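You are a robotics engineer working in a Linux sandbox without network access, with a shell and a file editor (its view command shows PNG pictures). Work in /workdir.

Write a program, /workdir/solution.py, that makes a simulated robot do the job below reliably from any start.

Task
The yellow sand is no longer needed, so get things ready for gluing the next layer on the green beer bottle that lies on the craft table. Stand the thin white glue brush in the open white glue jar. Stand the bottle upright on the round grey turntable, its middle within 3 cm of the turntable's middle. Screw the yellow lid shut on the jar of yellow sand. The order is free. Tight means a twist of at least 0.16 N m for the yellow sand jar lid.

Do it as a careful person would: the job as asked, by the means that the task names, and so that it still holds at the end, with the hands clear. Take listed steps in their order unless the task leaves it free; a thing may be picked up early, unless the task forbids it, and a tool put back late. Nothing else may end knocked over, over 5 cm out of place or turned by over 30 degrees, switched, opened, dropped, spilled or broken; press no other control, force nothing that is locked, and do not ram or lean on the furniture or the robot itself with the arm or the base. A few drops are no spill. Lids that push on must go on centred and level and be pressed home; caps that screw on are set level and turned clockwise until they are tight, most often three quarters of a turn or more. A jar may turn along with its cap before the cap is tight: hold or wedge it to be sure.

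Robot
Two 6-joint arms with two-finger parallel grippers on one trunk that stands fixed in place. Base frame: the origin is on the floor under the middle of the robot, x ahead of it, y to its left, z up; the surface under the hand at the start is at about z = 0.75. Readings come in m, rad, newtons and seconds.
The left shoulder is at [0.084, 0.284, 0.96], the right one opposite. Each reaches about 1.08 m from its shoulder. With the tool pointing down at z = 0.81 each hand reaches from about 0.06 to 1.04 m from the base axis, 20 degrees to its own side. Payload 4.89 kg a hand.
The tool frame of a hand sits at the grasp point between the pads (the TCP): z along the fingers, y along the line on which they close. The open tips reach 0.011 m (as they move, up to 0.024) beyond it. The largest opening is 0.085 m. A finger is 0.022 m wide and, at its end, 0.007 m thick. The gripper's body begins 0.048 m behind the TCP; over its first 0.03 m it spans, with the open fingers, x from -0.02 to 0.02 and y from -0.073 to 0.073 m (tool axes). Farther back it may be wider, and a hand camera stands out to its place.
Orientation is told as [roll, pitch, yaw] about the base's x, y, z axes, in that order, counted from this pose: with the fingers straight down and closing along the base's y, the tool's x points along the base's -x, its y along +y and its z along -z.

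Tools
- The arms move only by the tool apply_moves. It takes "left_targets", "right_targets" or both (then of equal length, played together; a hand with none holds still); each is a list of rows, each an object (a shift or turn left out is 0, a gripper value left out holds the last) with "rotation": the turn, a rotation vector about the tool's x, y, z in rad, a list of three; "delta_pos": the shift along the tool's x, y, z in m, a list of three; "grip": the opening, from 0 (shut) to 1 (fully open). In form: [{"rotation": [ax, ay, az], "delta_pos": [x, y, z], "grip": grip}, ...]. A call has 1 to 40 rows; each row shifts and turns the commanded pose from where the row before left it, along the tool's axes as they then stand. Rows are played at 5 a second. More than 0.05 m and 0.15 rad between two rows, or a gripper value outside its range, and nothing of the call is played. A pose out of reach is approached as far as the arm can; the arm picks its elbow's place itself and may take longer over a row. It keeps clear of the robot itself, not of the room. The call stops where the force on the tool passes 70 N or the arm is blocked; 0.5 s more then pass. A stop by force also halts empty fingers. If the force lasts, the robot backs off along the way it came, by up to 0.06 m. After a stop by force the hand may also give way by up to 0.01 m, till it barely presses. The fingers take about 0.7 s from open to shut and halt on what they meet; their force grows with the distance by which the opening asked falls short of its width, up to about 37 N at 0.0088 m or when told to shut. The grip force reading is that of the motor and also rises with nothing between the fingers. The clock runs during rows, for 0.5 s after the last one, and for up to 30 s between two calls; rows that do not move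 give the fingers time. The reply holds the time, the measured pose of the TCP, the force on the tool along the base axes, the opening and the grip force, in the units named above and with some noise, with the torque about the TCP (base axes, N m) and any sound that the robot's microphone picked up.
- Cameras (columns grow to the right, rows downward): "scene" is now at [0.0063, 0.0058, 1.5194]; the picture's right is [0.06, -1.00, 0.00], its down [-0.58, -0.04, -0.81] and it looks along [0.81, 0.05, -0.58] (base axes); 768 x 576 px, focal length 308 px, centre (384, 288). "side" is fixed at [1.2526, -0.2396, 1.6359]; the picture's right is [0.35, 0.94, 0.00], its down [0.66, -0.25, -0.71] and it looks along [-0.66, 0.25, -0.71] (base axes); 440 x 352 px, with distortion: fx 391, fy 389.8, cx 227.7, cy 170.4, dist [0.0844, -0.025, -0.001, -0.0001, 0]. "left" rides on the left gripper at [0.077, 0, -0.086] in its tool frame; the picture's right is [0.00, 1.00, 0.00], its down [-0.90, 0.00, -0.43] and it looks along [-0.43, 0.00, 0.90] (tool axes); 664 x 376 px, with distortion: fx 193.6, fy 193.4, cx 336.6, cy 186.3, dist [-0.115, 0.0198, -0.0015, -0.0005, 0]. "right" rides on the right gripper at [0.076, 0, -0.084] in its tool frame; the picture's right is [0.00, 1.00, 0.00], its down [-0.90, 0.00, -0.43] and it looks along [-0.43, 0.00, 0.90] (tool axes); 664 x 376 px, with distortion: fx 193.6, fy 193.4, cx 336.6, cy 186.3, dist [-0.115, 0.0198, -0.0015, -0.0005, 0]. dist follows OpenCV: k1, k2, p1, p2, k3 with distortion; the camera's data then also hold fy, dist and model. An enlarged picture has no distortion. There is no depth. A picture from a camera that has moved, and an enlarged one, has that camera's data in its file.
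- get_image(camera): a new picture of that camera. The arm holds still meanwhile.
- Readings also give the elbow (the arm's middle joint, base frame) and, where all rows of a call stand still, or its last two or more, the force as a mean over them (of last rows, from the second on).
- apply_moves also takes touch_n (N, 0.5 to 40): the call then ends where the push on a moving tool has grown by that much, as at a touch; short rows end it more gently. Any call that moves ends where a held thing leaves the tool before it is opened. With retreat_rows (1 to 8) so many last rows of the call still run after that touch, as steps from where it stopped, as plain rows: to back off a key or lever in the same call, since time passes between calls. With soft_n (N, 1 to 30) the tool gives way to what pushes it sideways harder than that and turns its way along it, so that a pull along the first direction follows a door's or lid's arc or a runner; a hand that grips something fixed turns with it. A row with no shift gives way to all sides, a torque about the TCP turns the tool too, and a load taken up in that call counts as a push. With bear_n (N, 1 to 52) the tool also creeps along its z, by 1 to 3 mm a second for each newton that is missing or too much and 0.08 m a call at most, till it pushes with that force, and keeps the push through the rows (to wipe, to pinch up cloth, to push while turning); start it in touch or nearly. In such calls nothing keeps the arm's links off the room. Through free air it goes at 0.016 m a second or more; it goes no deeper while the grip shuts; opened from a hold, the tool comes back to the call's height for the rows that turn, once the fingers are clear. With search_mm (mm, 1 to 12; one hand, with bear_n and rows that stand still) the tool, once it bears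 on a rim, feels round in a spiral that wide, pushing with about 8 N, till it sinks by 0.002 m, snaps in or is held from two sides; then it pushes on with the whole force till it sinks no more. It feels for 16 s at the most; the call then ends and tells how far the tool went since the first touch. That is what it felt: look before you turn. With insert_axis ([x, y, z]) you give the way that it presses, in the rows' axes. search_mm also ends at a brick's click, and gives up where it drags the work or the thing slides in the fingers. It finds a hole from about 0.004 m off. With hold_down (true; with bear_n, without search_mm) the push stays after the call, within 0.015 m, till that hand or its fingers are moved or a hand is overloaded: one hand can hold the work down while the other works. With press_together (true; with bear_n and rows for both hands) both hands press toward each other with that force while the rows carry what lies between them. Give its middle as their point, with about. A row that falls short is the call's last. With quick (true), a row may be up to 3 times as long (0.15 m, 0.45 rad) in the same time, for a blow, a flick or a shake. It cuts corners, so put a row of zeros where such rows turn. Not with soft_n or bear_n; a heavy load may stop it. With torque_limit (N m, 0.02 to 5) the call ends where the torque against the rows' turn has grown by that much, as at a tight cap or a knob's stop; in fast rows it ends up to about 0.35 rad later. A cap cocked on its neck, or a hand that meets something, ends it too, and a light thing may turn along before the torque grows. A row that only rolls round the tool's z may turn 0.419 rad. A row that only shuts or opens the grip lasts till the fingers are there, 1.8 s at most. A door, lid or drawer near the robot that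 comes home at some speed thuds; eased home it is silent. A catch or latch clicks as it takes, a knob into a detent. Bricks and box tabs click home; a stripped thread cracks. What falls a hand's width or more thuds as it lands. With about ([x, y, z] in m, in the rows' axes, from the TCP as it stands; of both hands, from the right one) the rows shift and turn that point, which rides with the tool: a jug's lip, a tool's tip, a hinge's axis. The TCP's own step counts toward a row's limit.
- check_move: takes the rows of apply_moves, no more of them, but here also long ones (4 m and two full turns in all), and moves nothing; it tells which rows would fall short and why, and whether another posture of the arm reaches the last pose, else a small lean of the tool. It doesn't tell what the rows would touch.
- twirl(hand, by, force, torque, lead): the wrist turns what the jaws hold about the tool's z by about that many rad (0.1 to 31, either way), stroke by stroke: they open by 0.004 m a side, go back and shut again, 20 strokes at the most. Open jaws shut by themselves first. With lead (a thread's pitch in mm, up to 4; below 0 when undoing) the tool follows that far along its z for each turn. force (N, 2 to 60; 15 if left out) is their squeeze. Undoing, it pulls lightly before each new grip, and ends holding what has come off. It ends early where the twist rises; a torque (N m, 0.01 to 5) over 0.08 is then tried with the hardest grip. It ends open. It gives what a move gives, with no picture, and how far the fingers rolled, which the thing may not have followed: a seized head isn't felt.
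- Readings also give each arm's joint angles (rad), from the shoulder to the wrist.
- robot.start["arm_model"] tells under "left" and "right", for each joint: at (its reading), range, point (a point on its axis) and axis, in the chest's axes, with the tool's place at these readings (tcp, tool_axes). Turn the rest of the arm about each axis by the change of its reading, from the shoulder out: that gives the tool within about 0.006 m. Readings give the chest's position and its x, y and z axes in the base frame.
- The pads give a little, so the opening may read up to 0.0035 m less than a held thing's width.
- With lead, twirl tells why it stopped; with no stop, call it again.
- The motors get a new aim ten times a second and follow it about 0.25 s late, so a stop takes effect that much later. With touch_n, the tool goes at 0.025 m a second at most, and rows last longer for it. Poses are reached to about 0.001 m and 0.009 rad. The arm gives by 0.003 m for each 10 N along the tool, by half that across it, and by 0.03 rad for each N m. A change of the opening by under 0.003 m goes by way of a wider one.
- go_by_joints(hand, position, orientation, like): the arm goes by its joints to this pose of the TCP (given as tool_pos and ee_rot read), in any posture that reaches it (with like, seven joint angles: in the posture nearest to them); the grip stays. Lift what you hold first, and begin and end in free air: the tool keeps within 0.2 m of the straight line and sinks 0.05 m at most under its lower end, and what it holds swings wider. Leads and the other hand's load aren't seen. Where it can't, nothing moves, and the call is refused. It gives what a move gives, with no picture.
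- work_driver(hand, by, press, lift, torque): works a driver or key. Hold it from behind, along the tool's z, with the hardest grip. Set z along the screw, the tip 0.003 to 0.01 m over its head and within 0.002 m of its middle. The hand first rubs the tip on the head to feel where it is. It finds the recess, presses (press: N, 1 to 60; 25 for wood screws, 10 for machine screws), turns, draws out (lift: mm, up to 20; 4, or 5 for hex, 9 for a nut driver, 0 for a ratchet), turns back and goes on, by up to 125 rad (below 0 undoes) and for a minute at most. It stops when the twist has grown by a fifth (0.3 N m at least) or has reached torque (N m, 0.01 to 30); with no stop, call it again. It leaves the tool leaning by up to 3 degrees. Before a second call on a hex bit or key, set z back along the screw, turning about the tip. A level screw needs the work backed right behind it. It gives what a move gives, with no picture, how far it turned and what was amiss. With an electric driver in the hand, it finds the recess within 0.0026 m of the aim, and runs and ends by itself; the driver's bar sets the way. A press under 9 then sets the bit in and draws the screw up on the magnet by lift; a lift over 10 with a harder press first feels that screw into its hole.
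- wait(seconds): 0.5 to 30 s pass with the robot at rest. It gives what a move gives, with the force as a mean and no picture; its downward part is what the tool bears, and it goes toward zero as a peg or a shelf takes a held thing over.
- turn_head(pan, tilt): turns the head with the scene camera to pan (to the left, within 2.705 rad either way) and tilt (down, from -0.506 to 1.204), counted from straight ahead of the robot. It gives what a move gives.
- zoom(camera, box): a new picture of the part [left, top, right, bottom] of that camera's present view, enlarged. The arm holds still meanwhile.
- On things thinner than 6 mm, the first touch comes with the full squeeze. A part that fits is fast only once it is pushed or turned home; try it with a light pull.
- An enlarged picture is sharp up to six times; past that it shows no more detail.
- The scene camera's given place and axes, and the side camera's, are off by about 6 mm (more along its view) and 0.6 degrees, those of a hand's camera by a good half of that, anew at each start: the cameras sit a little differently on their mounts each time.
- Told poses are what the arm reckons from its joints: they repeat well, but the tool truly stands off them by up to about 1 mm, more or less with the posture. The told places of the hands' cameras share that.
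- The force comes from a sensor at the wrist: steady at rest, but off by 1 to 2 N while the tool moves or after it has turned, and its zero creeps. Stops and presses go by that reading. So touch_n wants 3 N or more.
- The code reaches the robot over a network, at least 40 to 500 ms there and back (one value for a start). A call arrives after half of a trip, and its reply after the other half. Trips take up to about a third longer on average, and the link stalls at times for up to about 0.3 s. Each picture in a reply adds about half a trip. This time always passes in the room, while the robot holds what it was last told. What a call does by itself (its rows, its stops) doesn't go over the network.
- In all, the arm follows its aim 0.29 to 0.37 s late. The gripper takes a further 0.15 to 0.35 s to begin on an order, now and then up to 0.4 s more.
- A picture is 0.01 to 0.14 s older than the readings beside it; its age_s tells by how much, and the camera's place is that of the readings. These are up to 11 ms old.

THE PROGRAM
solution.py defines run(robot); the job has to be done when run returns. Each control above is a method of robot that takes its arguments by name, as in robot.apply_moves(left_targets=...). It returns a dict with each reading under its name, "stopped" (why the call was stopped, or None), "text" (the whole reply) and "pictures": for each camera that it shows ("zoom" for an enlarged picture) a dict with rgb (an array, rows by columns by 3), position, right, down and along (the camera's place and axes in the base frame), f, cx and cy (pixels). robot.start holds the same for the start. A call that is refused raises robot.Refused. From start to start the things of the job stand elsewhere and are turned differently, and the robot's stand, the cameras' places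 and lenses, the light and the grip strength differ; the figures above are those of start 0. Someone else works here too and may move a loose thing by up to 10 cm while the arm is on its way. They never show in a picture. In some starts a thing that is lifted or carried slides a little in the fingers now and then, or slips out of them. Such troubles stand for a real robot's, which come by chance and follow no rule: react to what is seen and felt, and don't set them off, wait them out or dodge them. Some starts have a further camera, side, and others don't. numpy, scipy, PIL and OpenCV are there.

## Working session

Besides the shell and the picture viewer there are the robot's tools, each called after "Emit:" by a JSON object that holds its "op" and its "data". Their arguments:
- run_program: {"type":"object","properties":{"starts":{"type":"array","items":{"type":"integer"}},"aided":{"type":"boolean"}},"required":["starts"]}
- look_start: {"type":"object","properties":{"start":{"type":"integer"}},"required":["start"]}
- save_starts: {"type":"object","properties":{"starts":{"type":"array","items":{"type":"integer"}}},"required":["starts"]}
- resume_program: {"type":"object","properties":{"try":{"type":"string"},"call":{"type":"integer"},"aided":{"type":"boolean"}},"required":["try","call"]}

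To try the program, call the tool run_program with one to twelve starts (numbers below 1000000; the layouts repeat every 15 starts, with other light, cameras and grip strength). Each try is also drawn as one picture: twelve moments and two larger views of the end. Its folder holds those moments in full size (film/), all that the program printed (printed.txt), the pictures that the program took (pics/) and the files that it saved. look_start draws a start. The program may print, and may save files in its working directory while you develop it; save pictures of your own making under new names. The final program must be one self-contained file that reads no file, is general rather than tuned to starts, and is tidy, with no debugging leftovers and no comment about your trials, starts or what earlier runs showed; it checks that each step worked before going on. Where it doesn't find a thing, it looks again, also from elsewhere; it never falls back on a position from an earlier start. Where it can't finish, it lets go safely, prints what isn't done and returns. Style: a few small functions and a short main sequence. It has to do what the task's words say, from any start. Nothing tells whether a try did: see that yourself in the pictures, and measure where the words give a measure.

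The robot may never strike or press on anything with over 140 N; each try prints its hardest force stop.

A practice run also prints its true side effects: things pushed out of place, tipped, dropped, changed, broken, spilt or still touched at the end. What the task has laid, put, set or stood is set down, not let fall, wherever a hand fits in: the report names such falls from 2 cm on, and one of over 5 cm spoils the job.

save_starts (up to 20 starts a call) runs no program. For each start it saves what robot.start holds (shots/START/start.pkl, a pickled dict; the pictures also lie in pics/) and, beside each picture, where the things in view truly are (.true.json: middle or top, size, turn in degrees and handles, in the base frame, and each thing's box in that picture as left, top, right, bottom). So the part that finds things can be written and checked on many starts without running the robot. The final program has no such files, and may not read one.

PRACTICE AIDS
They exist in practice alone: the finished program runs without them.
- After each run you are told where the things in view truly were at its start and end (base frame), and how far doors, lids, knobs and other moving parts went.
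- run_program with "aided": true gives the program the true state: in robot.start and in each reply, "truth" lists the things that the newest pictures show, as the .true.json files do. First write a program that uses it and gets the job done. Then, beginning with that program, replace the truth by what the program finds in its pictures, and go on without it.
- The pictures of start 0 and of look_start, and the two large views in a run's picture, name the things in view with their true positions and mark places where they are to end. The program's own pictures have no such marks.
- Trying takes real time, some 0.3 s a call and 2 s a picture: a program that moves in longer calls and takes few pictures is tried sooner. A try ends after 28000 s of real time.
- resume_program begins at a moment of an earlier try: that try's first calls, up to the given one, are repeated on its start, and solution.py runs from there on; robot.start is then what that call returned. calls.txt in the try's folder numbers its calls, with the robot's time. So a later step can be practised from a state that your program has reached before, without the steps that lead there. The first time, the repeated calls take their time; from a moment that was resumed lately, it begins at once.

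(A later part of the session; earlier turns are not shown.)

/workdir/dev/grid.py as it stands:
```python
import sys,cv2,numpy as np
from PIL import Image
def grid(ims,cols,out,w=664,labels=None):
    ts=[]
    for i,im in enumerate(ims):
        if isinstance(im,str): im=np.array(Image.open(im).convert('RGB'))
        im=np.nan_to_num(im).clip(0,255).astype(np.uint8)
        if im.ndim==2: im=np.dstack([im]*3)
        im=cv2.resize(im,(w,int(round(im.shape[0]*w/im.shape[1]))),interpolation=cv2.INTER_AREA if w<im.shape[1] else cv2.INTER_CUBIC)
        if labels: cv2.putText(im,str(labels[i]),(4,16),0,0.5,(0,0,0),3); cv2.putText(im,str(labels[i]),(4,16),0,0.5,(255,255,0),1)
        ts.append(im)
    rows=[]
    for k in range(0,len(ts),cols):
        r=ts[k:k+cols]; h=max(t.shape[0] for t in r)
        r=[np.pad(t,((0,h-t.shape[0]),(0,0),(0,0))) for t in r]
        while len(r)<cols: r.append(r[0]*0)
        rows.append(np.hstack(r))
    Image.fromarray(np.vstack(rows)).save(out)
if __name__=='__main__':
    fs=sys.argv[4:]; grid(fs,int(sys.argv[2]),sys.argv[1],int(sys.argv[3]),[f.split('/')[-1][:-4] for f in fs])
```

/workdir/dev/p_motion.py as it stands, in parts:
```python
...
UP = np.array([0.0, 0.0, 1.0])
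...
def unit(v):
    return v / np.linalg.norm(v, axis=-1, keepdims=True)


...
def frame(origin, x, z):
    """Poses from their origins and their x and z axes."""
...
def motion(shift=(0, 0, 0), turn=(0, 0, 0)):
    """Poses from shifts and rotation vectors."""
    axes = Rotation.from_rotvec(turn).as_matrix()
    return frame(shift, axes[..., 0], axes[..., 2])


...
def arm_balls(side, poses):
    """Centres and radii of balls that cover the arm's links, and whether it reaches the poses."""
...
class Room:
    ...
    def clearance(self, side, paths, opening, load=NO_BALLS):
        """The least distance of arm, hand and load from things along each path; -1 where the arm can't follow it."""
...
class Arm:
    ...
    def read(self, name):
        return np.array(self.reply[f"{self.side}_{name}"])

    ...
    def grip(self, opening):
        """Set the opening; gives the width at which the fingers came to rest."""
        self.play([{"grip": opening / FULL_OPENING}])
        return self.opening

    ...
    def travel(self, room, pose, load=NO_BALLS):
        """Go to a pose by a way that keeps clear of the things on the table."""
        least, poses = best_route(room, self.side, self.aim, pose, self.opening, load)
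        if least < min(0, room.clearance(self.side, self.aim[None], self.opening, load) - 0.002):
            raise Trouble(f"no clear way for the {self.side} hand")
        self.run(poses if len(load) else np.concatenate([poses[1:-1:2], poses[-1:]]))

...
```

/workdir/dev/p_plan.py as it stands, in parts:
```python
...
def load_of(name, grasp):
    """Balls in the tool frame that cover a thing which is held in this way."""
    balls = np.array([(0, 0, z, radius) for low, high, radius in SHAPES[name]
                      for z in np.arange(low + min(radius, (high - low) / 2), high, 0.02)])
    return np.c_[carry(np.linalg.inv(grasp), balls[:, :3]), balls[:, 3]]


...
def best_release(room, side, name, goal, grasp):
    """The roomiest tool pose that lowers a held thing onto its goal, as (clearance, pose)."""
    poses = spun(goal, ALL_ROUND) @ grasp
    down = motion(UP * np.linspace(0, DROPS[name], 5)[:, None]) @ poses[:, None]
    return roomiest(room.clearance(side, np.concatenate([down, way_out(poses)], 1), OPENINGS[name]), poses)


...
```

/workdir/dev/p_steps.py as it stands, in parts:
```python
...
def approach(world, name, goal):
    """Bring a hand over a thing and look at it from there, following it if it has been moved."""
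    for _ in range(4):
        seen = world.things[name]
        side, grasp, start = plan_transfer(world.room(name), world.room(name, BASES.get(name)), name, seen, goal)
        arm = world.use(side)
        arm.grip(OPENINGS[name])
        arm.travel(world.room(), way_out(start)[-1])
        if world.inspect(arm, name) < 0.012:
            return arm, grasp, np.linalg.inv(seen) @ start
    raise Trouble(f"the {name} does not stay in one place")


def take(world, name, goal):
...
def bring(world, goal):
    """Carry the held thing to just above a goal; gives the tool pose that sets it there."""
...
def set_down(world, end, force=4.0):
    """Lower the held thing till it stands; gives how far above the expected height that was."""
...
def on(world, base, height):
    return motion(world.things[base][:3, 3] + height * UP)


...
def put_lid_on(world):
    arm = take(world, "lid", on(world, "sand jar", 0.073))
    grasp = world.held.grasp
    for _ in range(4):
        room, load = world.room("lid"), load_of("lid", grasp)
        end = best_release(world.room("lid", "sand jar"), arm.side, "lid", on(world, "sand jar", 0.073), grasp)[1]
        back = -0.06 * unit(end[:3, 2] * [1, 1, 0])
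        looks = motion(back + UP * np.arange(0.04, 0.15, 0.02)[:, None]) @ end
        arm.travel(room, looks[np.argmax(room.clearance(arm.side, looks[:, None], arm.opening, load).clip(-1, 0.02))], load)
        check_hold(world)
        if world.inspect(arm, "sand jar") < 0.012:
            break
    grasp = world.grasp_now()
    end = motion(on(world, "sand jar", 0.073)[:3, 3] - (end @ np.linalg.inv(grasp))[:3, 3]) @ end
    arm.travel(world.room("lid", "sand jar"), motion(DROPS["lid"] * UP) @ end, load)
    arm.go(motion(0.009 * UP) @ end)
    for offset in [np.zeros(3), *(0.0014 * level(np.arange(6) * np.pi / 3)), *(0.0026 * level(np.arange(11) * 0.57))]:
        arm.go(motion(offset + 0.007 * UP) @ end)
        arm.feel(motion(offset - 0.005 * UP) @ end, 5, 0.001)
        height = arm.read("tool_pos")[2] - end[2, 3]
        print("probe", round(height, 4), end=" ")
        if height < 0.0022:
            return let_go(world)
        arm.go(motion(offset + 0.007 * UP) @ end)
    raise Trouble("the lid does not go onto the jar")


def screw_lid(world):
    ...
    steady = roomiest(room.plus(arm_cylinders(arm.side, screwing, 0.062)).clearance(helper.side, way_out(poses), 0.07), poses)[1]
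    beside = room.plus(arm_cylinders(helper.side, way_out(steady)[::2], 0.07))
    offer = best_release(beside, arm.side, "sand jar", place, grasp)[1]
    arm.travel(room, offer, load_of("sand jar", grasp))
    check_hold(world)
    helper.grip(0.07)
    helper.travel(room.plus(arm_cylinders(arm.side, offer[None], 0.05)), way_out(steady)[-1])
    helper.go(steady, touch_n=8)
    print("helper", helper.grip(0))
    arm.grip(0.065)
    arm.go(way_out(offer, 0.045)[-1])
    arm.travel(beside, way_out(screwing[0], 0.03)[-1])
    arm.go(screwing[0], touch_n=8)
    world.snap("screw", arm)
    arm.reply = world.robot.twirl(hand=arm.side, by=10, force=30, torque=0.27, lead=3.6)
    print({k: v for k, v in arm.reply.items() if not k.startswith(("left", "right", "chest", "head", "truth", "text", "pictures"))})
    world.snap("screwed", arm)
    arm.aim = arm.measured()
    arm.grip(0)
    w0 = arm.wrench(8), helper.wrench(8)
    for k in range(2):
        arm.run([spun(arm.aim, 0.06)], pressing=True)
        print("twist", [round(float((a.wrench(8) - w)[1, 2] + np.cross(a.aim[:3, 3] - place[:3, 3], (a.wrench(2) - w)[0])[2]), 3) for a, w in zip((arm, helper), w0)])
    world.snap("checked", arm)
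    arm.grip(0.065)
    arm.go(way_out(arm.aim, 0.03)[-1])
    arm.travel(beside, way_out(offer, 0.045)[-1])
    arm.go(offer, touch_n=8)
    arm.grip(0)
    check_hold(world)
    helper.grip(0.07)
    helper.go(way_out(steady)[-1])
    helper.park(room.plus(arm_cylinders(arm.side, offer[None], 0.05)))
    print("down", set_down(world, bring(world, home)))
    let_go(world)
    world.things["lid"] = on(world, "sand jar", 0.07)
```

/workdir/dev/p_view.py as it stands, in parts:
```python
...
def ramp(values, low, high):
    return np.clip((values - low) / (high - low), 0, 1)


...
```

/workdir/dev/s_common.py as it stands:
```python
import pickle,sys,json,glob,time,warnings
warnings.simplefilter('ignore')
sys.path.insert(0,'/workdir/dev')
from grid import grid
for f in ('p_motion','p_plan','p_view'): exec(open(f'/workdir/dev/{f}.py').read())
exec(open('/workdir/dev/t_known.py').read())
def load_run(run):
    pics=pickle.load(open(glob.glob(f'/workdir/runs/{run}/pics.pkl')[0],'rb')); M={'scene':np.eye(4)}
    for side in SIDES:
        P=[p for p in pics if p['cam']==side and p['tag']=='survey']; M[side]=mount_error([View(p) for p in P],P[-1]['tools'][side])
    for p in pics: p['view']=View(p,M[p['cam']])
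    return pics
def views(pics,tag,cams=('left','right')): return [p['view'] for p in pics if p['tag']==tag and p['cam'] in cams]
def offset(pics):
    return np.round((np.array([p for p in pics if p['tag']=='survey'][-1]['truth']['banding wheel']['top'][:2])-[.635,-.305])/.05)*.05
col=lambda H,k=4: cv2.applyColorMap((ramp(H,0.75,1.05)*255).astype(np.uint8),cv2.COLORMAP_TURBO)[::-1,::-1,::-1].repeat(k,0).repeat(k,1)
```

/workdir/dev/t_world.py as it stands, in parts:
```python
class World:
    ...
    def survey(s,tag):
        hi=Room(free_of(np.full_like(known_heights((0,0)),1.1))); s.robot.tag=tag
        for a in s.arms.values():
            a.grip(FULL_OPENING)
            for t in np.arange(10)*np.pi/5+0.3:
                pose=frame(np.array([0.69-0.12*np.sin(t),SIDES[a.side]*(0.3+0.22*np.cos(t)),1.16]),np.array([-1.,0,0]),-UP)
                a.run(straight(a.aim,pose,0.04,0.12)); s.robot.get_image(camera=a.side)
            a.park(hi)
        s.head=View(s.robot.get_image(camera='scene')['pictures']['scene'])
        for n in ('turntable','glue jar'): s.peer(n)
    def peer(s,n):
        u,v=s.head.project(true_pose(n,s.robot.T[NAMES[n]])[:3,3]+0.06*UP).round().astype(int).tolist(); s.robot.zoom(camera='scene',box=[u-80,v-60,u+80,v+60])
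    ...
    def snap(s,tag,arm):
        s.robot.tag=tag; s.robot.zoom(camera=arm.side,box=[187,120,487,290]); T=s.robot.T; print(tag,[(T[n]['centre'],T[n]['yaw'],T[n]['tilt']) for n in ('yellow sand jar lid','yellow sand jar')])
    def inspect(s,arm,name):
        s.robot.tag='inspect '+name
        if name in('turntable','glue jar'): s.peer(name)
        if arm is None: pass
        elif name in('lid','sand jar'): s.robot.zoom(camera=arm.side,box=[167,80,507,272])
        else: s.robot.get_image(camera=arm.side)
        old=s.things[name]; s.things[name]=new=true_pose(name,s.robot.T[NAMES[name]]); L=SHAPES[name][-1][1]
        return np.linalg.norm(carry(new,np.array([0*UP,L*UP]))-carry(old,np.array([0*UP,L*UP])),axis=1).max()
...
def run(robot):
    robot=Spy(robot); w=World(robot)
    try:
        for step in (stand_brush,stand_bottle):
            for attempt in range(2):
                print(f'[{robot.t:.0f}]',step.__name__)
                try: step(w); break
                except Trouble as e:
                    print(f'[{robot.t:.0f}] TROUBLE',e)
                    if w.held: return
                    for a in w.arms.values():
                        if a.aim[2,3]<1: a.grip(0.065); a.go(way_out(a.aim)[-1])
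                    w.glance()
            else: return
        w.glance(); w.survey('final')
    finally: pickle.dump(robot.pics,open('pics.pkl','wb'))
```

View /workdir/out/a.png

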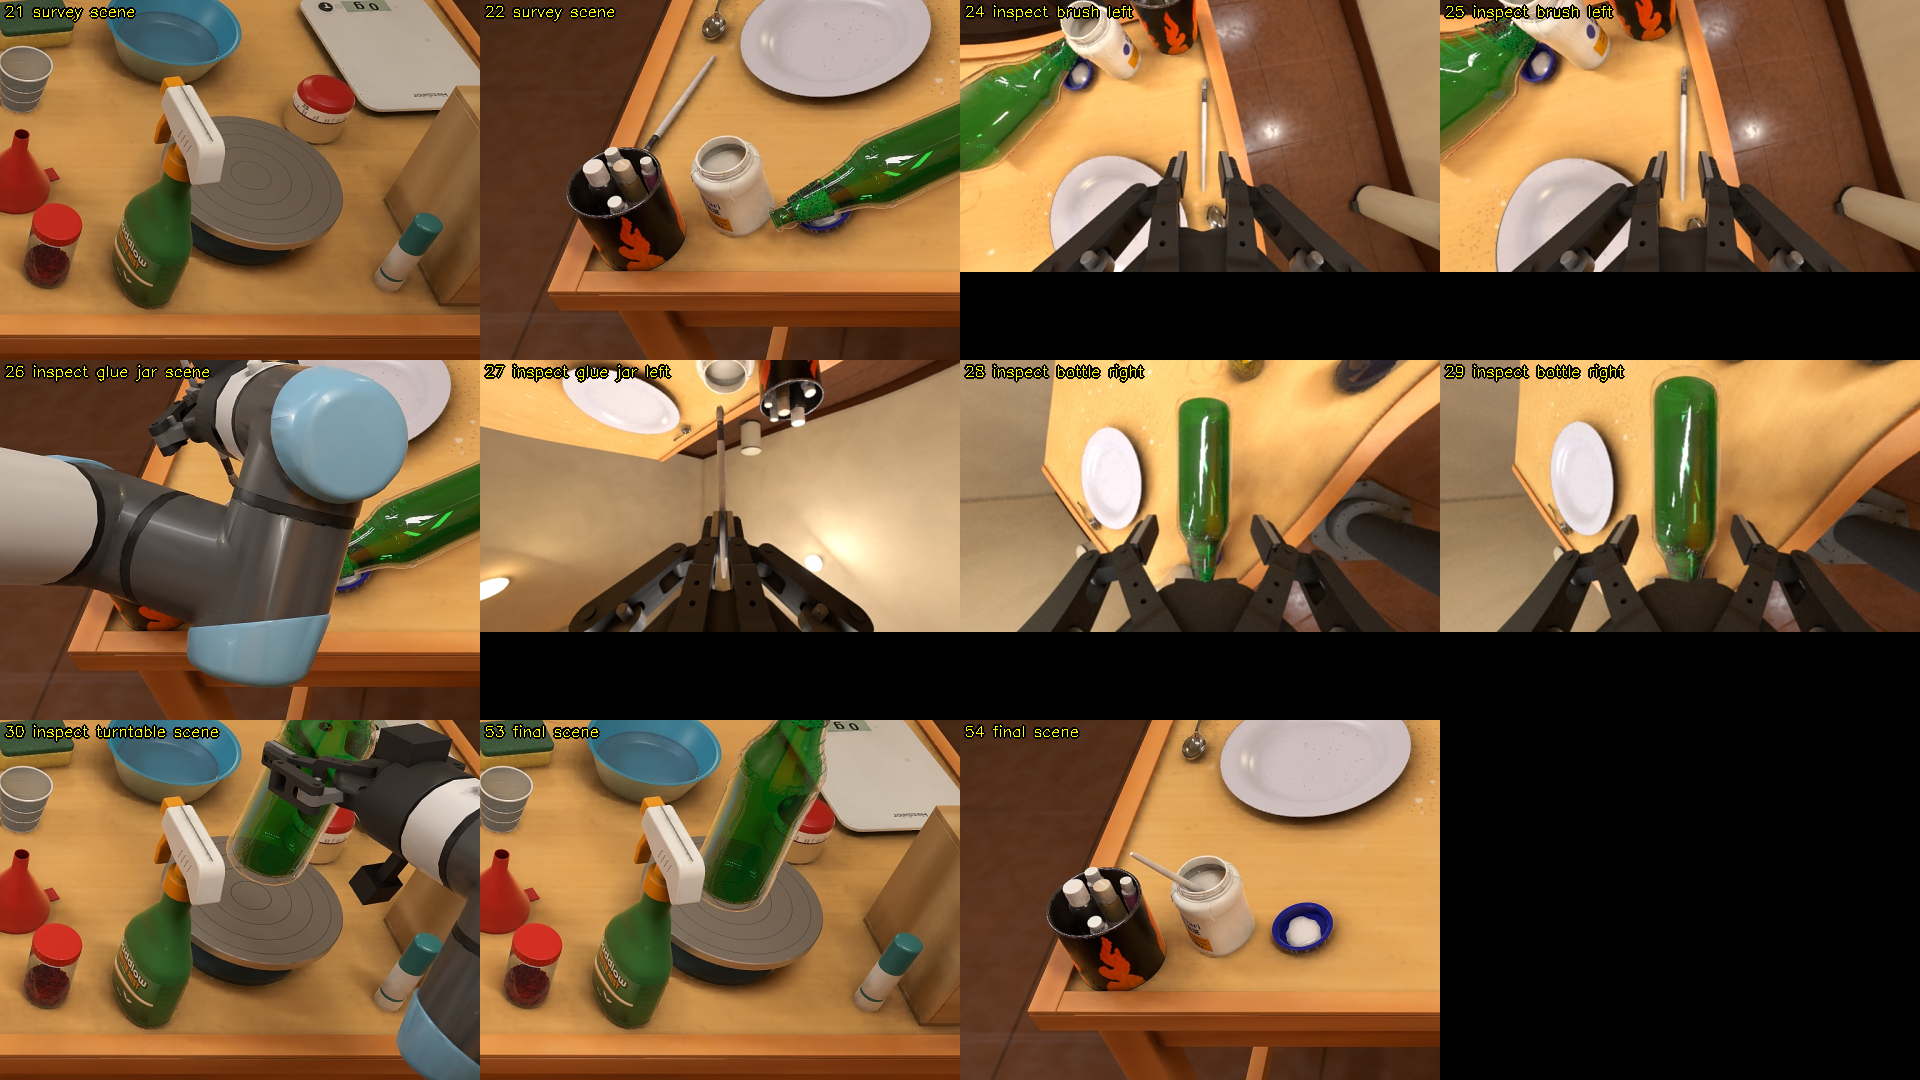

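```bash
cd /workdir; cat > dev/s6.py <<'E'
exec(open('/workdir/dev/s_common.py').read())
def tints(rgb):
    r,g,b=np.moveaxis(np.log(rgb+8),-1,0); warm,sun=r-g,g-b
    lit=ramp(rgb.max(-1),50,90)
    return dict(yellow=ramp(sun,0.65,1.05)*ramp(warm,-0.15,-0.03)*ramp(warm,0.55,0.4),
        green=ramp(warm,0.1,-0.3)*ramp(sun,0.1,0.35),
        pale=ramp(abs(warm)+abs(sun),0.7,0.25)*lit)
pics=load_run('017_start24'); p27=pickle.load(open('runs/016_start27/pics.pkl','rb')); p29=pickle.load(open('runs/016_start29/pics.pkl','rb')); ims=[]
for p in [pics[6],pics[15],pics[25],pics[30],p27[5],p27[12],p29[5]]:
    T=tints(p['rgb'].astype(np.float32)); ims+=[p['rgb']]+[np.dstack([T['yellow'],T['green'],T['pale']])*255]
grid(ims,4,'out/a.png',490)
E
python dev/s6.py
```

```text
(no output)
```

View /workdir/out/a.png

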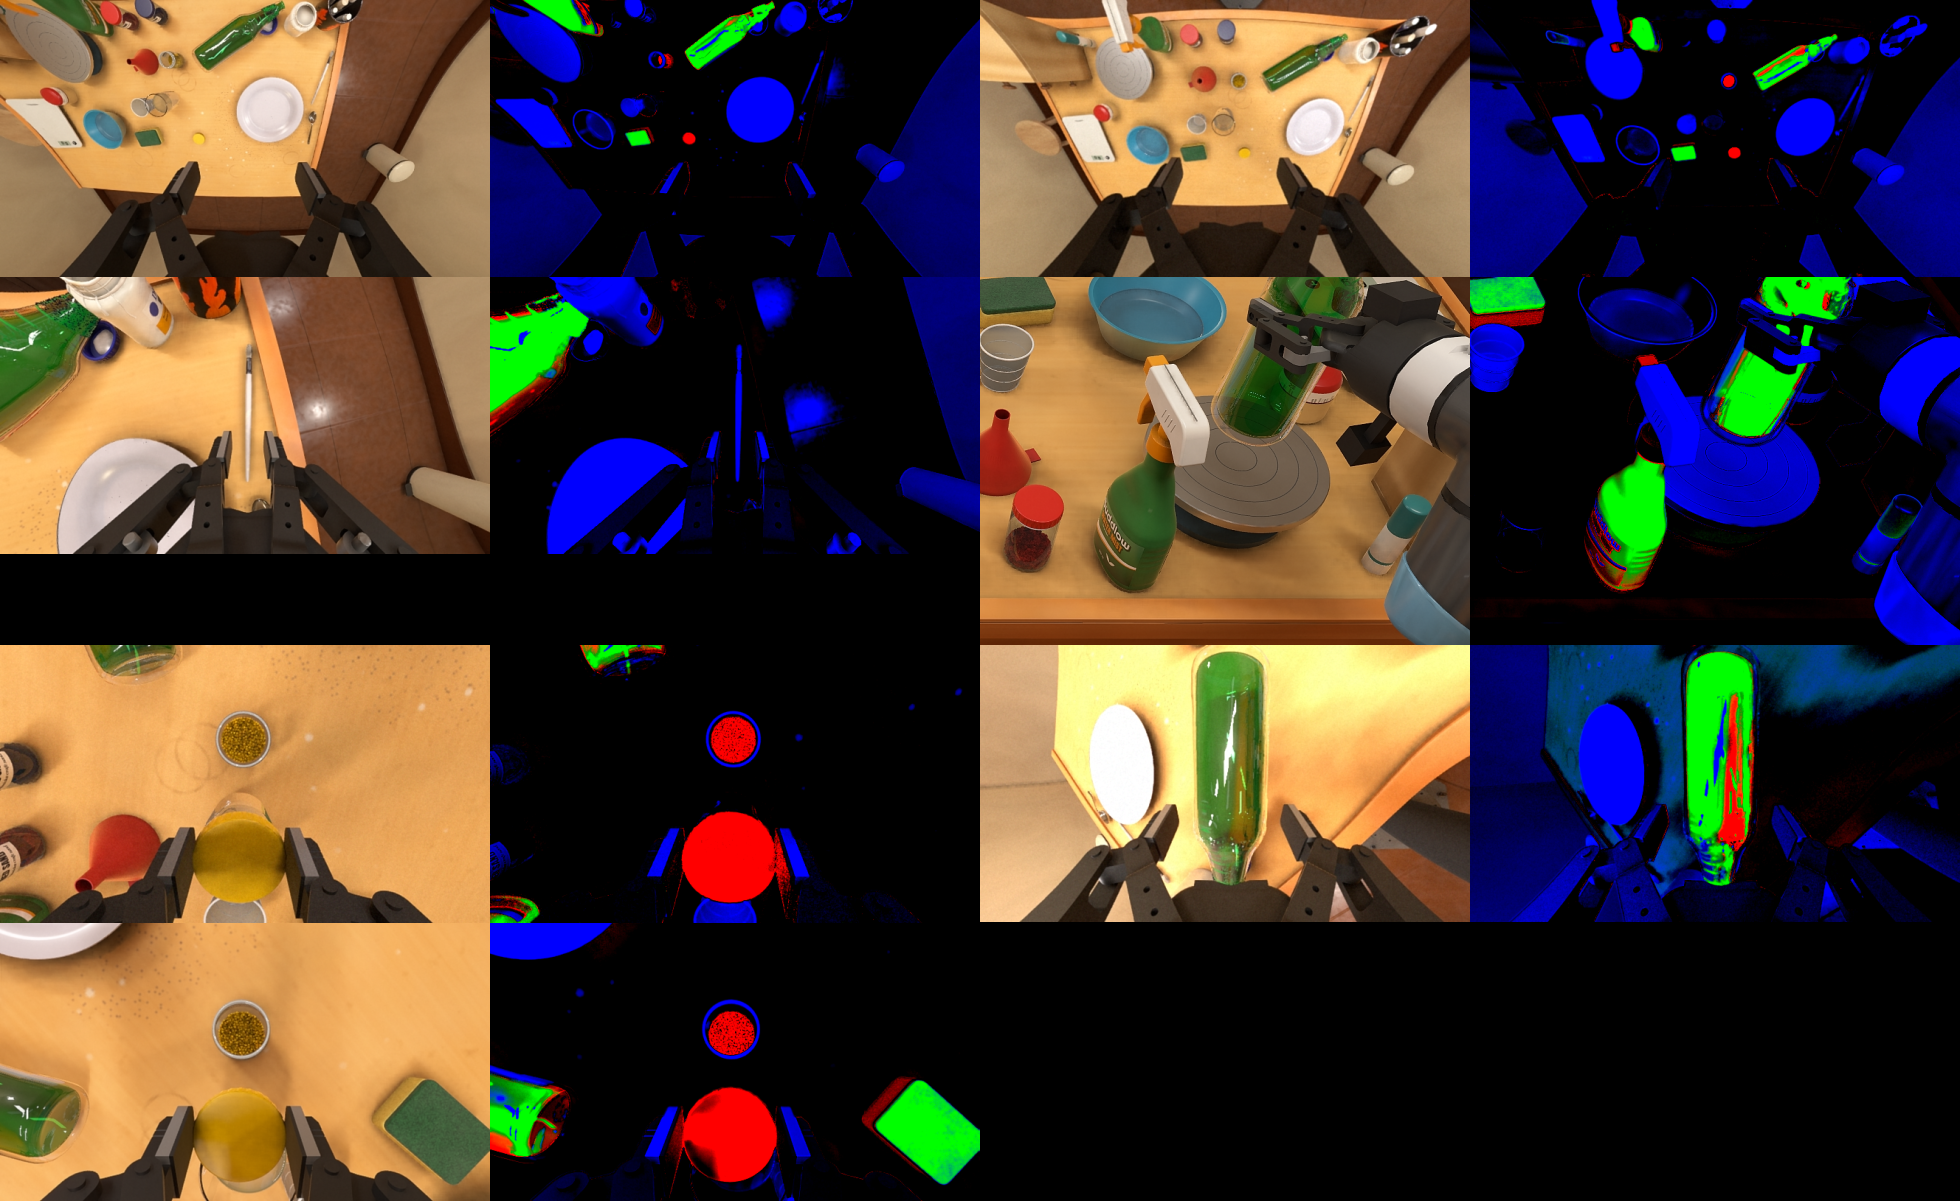

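```bash
cd /workdir; python - <<'E'
exec(open('dev/s_common.py').read())
for cx,rx,z in ((0.7,0.15,1.16),(0.69,0.14,1.16),(0.69,0.14,1.15)):
  t=np.arange(12)*np.pi/6+0.26
  P=frame(np.stack([cx-rx*np.sin(t),0.3+0.22*np.cos(t),z+0*t],-1),np.array([-1.,0,0]),-UP)
  print(arm_balls('left',P)[2], np.linalg.norm(np.diff(P[:,:3,3],axis=0),axis=1))
s=open('dev/t_world.py').read()
s=s.replace("np.arange(10)*np.pi/5+0.3","np.arange(12)*np.pi/6+0.26").replace("0.69-0.12*np.sin(t)","0.69-0.14*np.sin(t)")
s=s.replace("for n in ('turntable','glue jar'): s.peer(n)","s.peer('turntable')").replace("if name in('turntable','glue jar'): s.peer(name)","if name=='turntable': s.peer(name)")
s=s.replace("(stand_brush,stand_bottle)","(put_lid_on,screw_lid,stand_brush,stand_bottle)").replace("print(f'[{robot.t:.0f}]',step.__name__)","pass")
s=s.replace("; T=s.robot.T; print(tag,[(T[n]['centre'],T[n]['yaw'],T[n]['tilt']) for n in ('yellow sand jar lid','yellow sand jar')])","")
open('dev/t_world.py','w').write(s)
s=open('dev/p_steps.py').read()
s=s.replace("""    for _ in range(4):
        end = bring(world, on(world, "glue jar", 0.006))
        if world.inspect(arm, "glue jar") < 0.006:
            break
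""","""    for _ in range(4):
        room, load = world.room("brush"), load_of("brush", world.held.grasp)
        end = best_release(world.room("brush", "glue jar"), arm.side, "brush", on(world, "glue jar", 0.006), world.held.grasp)[1]
        ahead = unit(end[:3, 2] * [1, 1, 0])
        look = frame(end[:3, 3] - 0.02 * ahead, -0.93 * ahead - 0.3676 * UP, 0.3676 * ahead - 0.93 * UP)
        looks = motion(UP * np.arange(0.1, 0.21, 0.02)[:, None]) @ look
        arm.travel(room, looks[np.argmax(room.clearance(arm.side, looks[:, None], arm.opening, load).clip(-1, 0.02))], load)
        if world.inspect(arm, "glue jar") < 0.012:
            break
    end = bring(world, on(world, "glue jar", 0.006))
""")
s=s.replace('''        print("probe", round(height, 4), end=" ")\n''','').replace('print("helper", helper.grip(0))','helper.grip(0)').replace('print("down", set_down(world, bring(world, home)))','set_down(world, bring(world, home))')
import re
s=re.sub(r"    print\(\{k: v.*\n","",s)
s=s.replace("for k in range(2):\n        arm.run([spun","for k in range(1):\n        arm.run([spun")
s=s.replace('    world.snap("checked", arm)\n','')
open('dev/p_steps.py','w').write(s)
E
cat dev/p_motion.py dev/p_plan.py dev/p_view.py dev/p_steps.py dev/t_known.py dev/t_spy.py dev/t_world.py > solution.py; python -c "exec(open('solution.py').read())"
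```

```text
[ True  True  True  True  True  True  True False False  True  True  True] [0.088 0.106 0.114 0.106 0.088 0.078 0.088 0.106 0.114 0.106 0.088]
[ True  True  True  True  True  True  True  True  True  True  True  True] [0.085 0.105 0.114 0.105 0.085 0.072 0.085 0.105 0.114 0.105 0.085]
[ True  True  True  True  True  True  True  True  True  True  True  True] [0.085 0.105 0.114 0.105 0.085 0.072 0.085 0.105 0.114 0.105 0.085]
```

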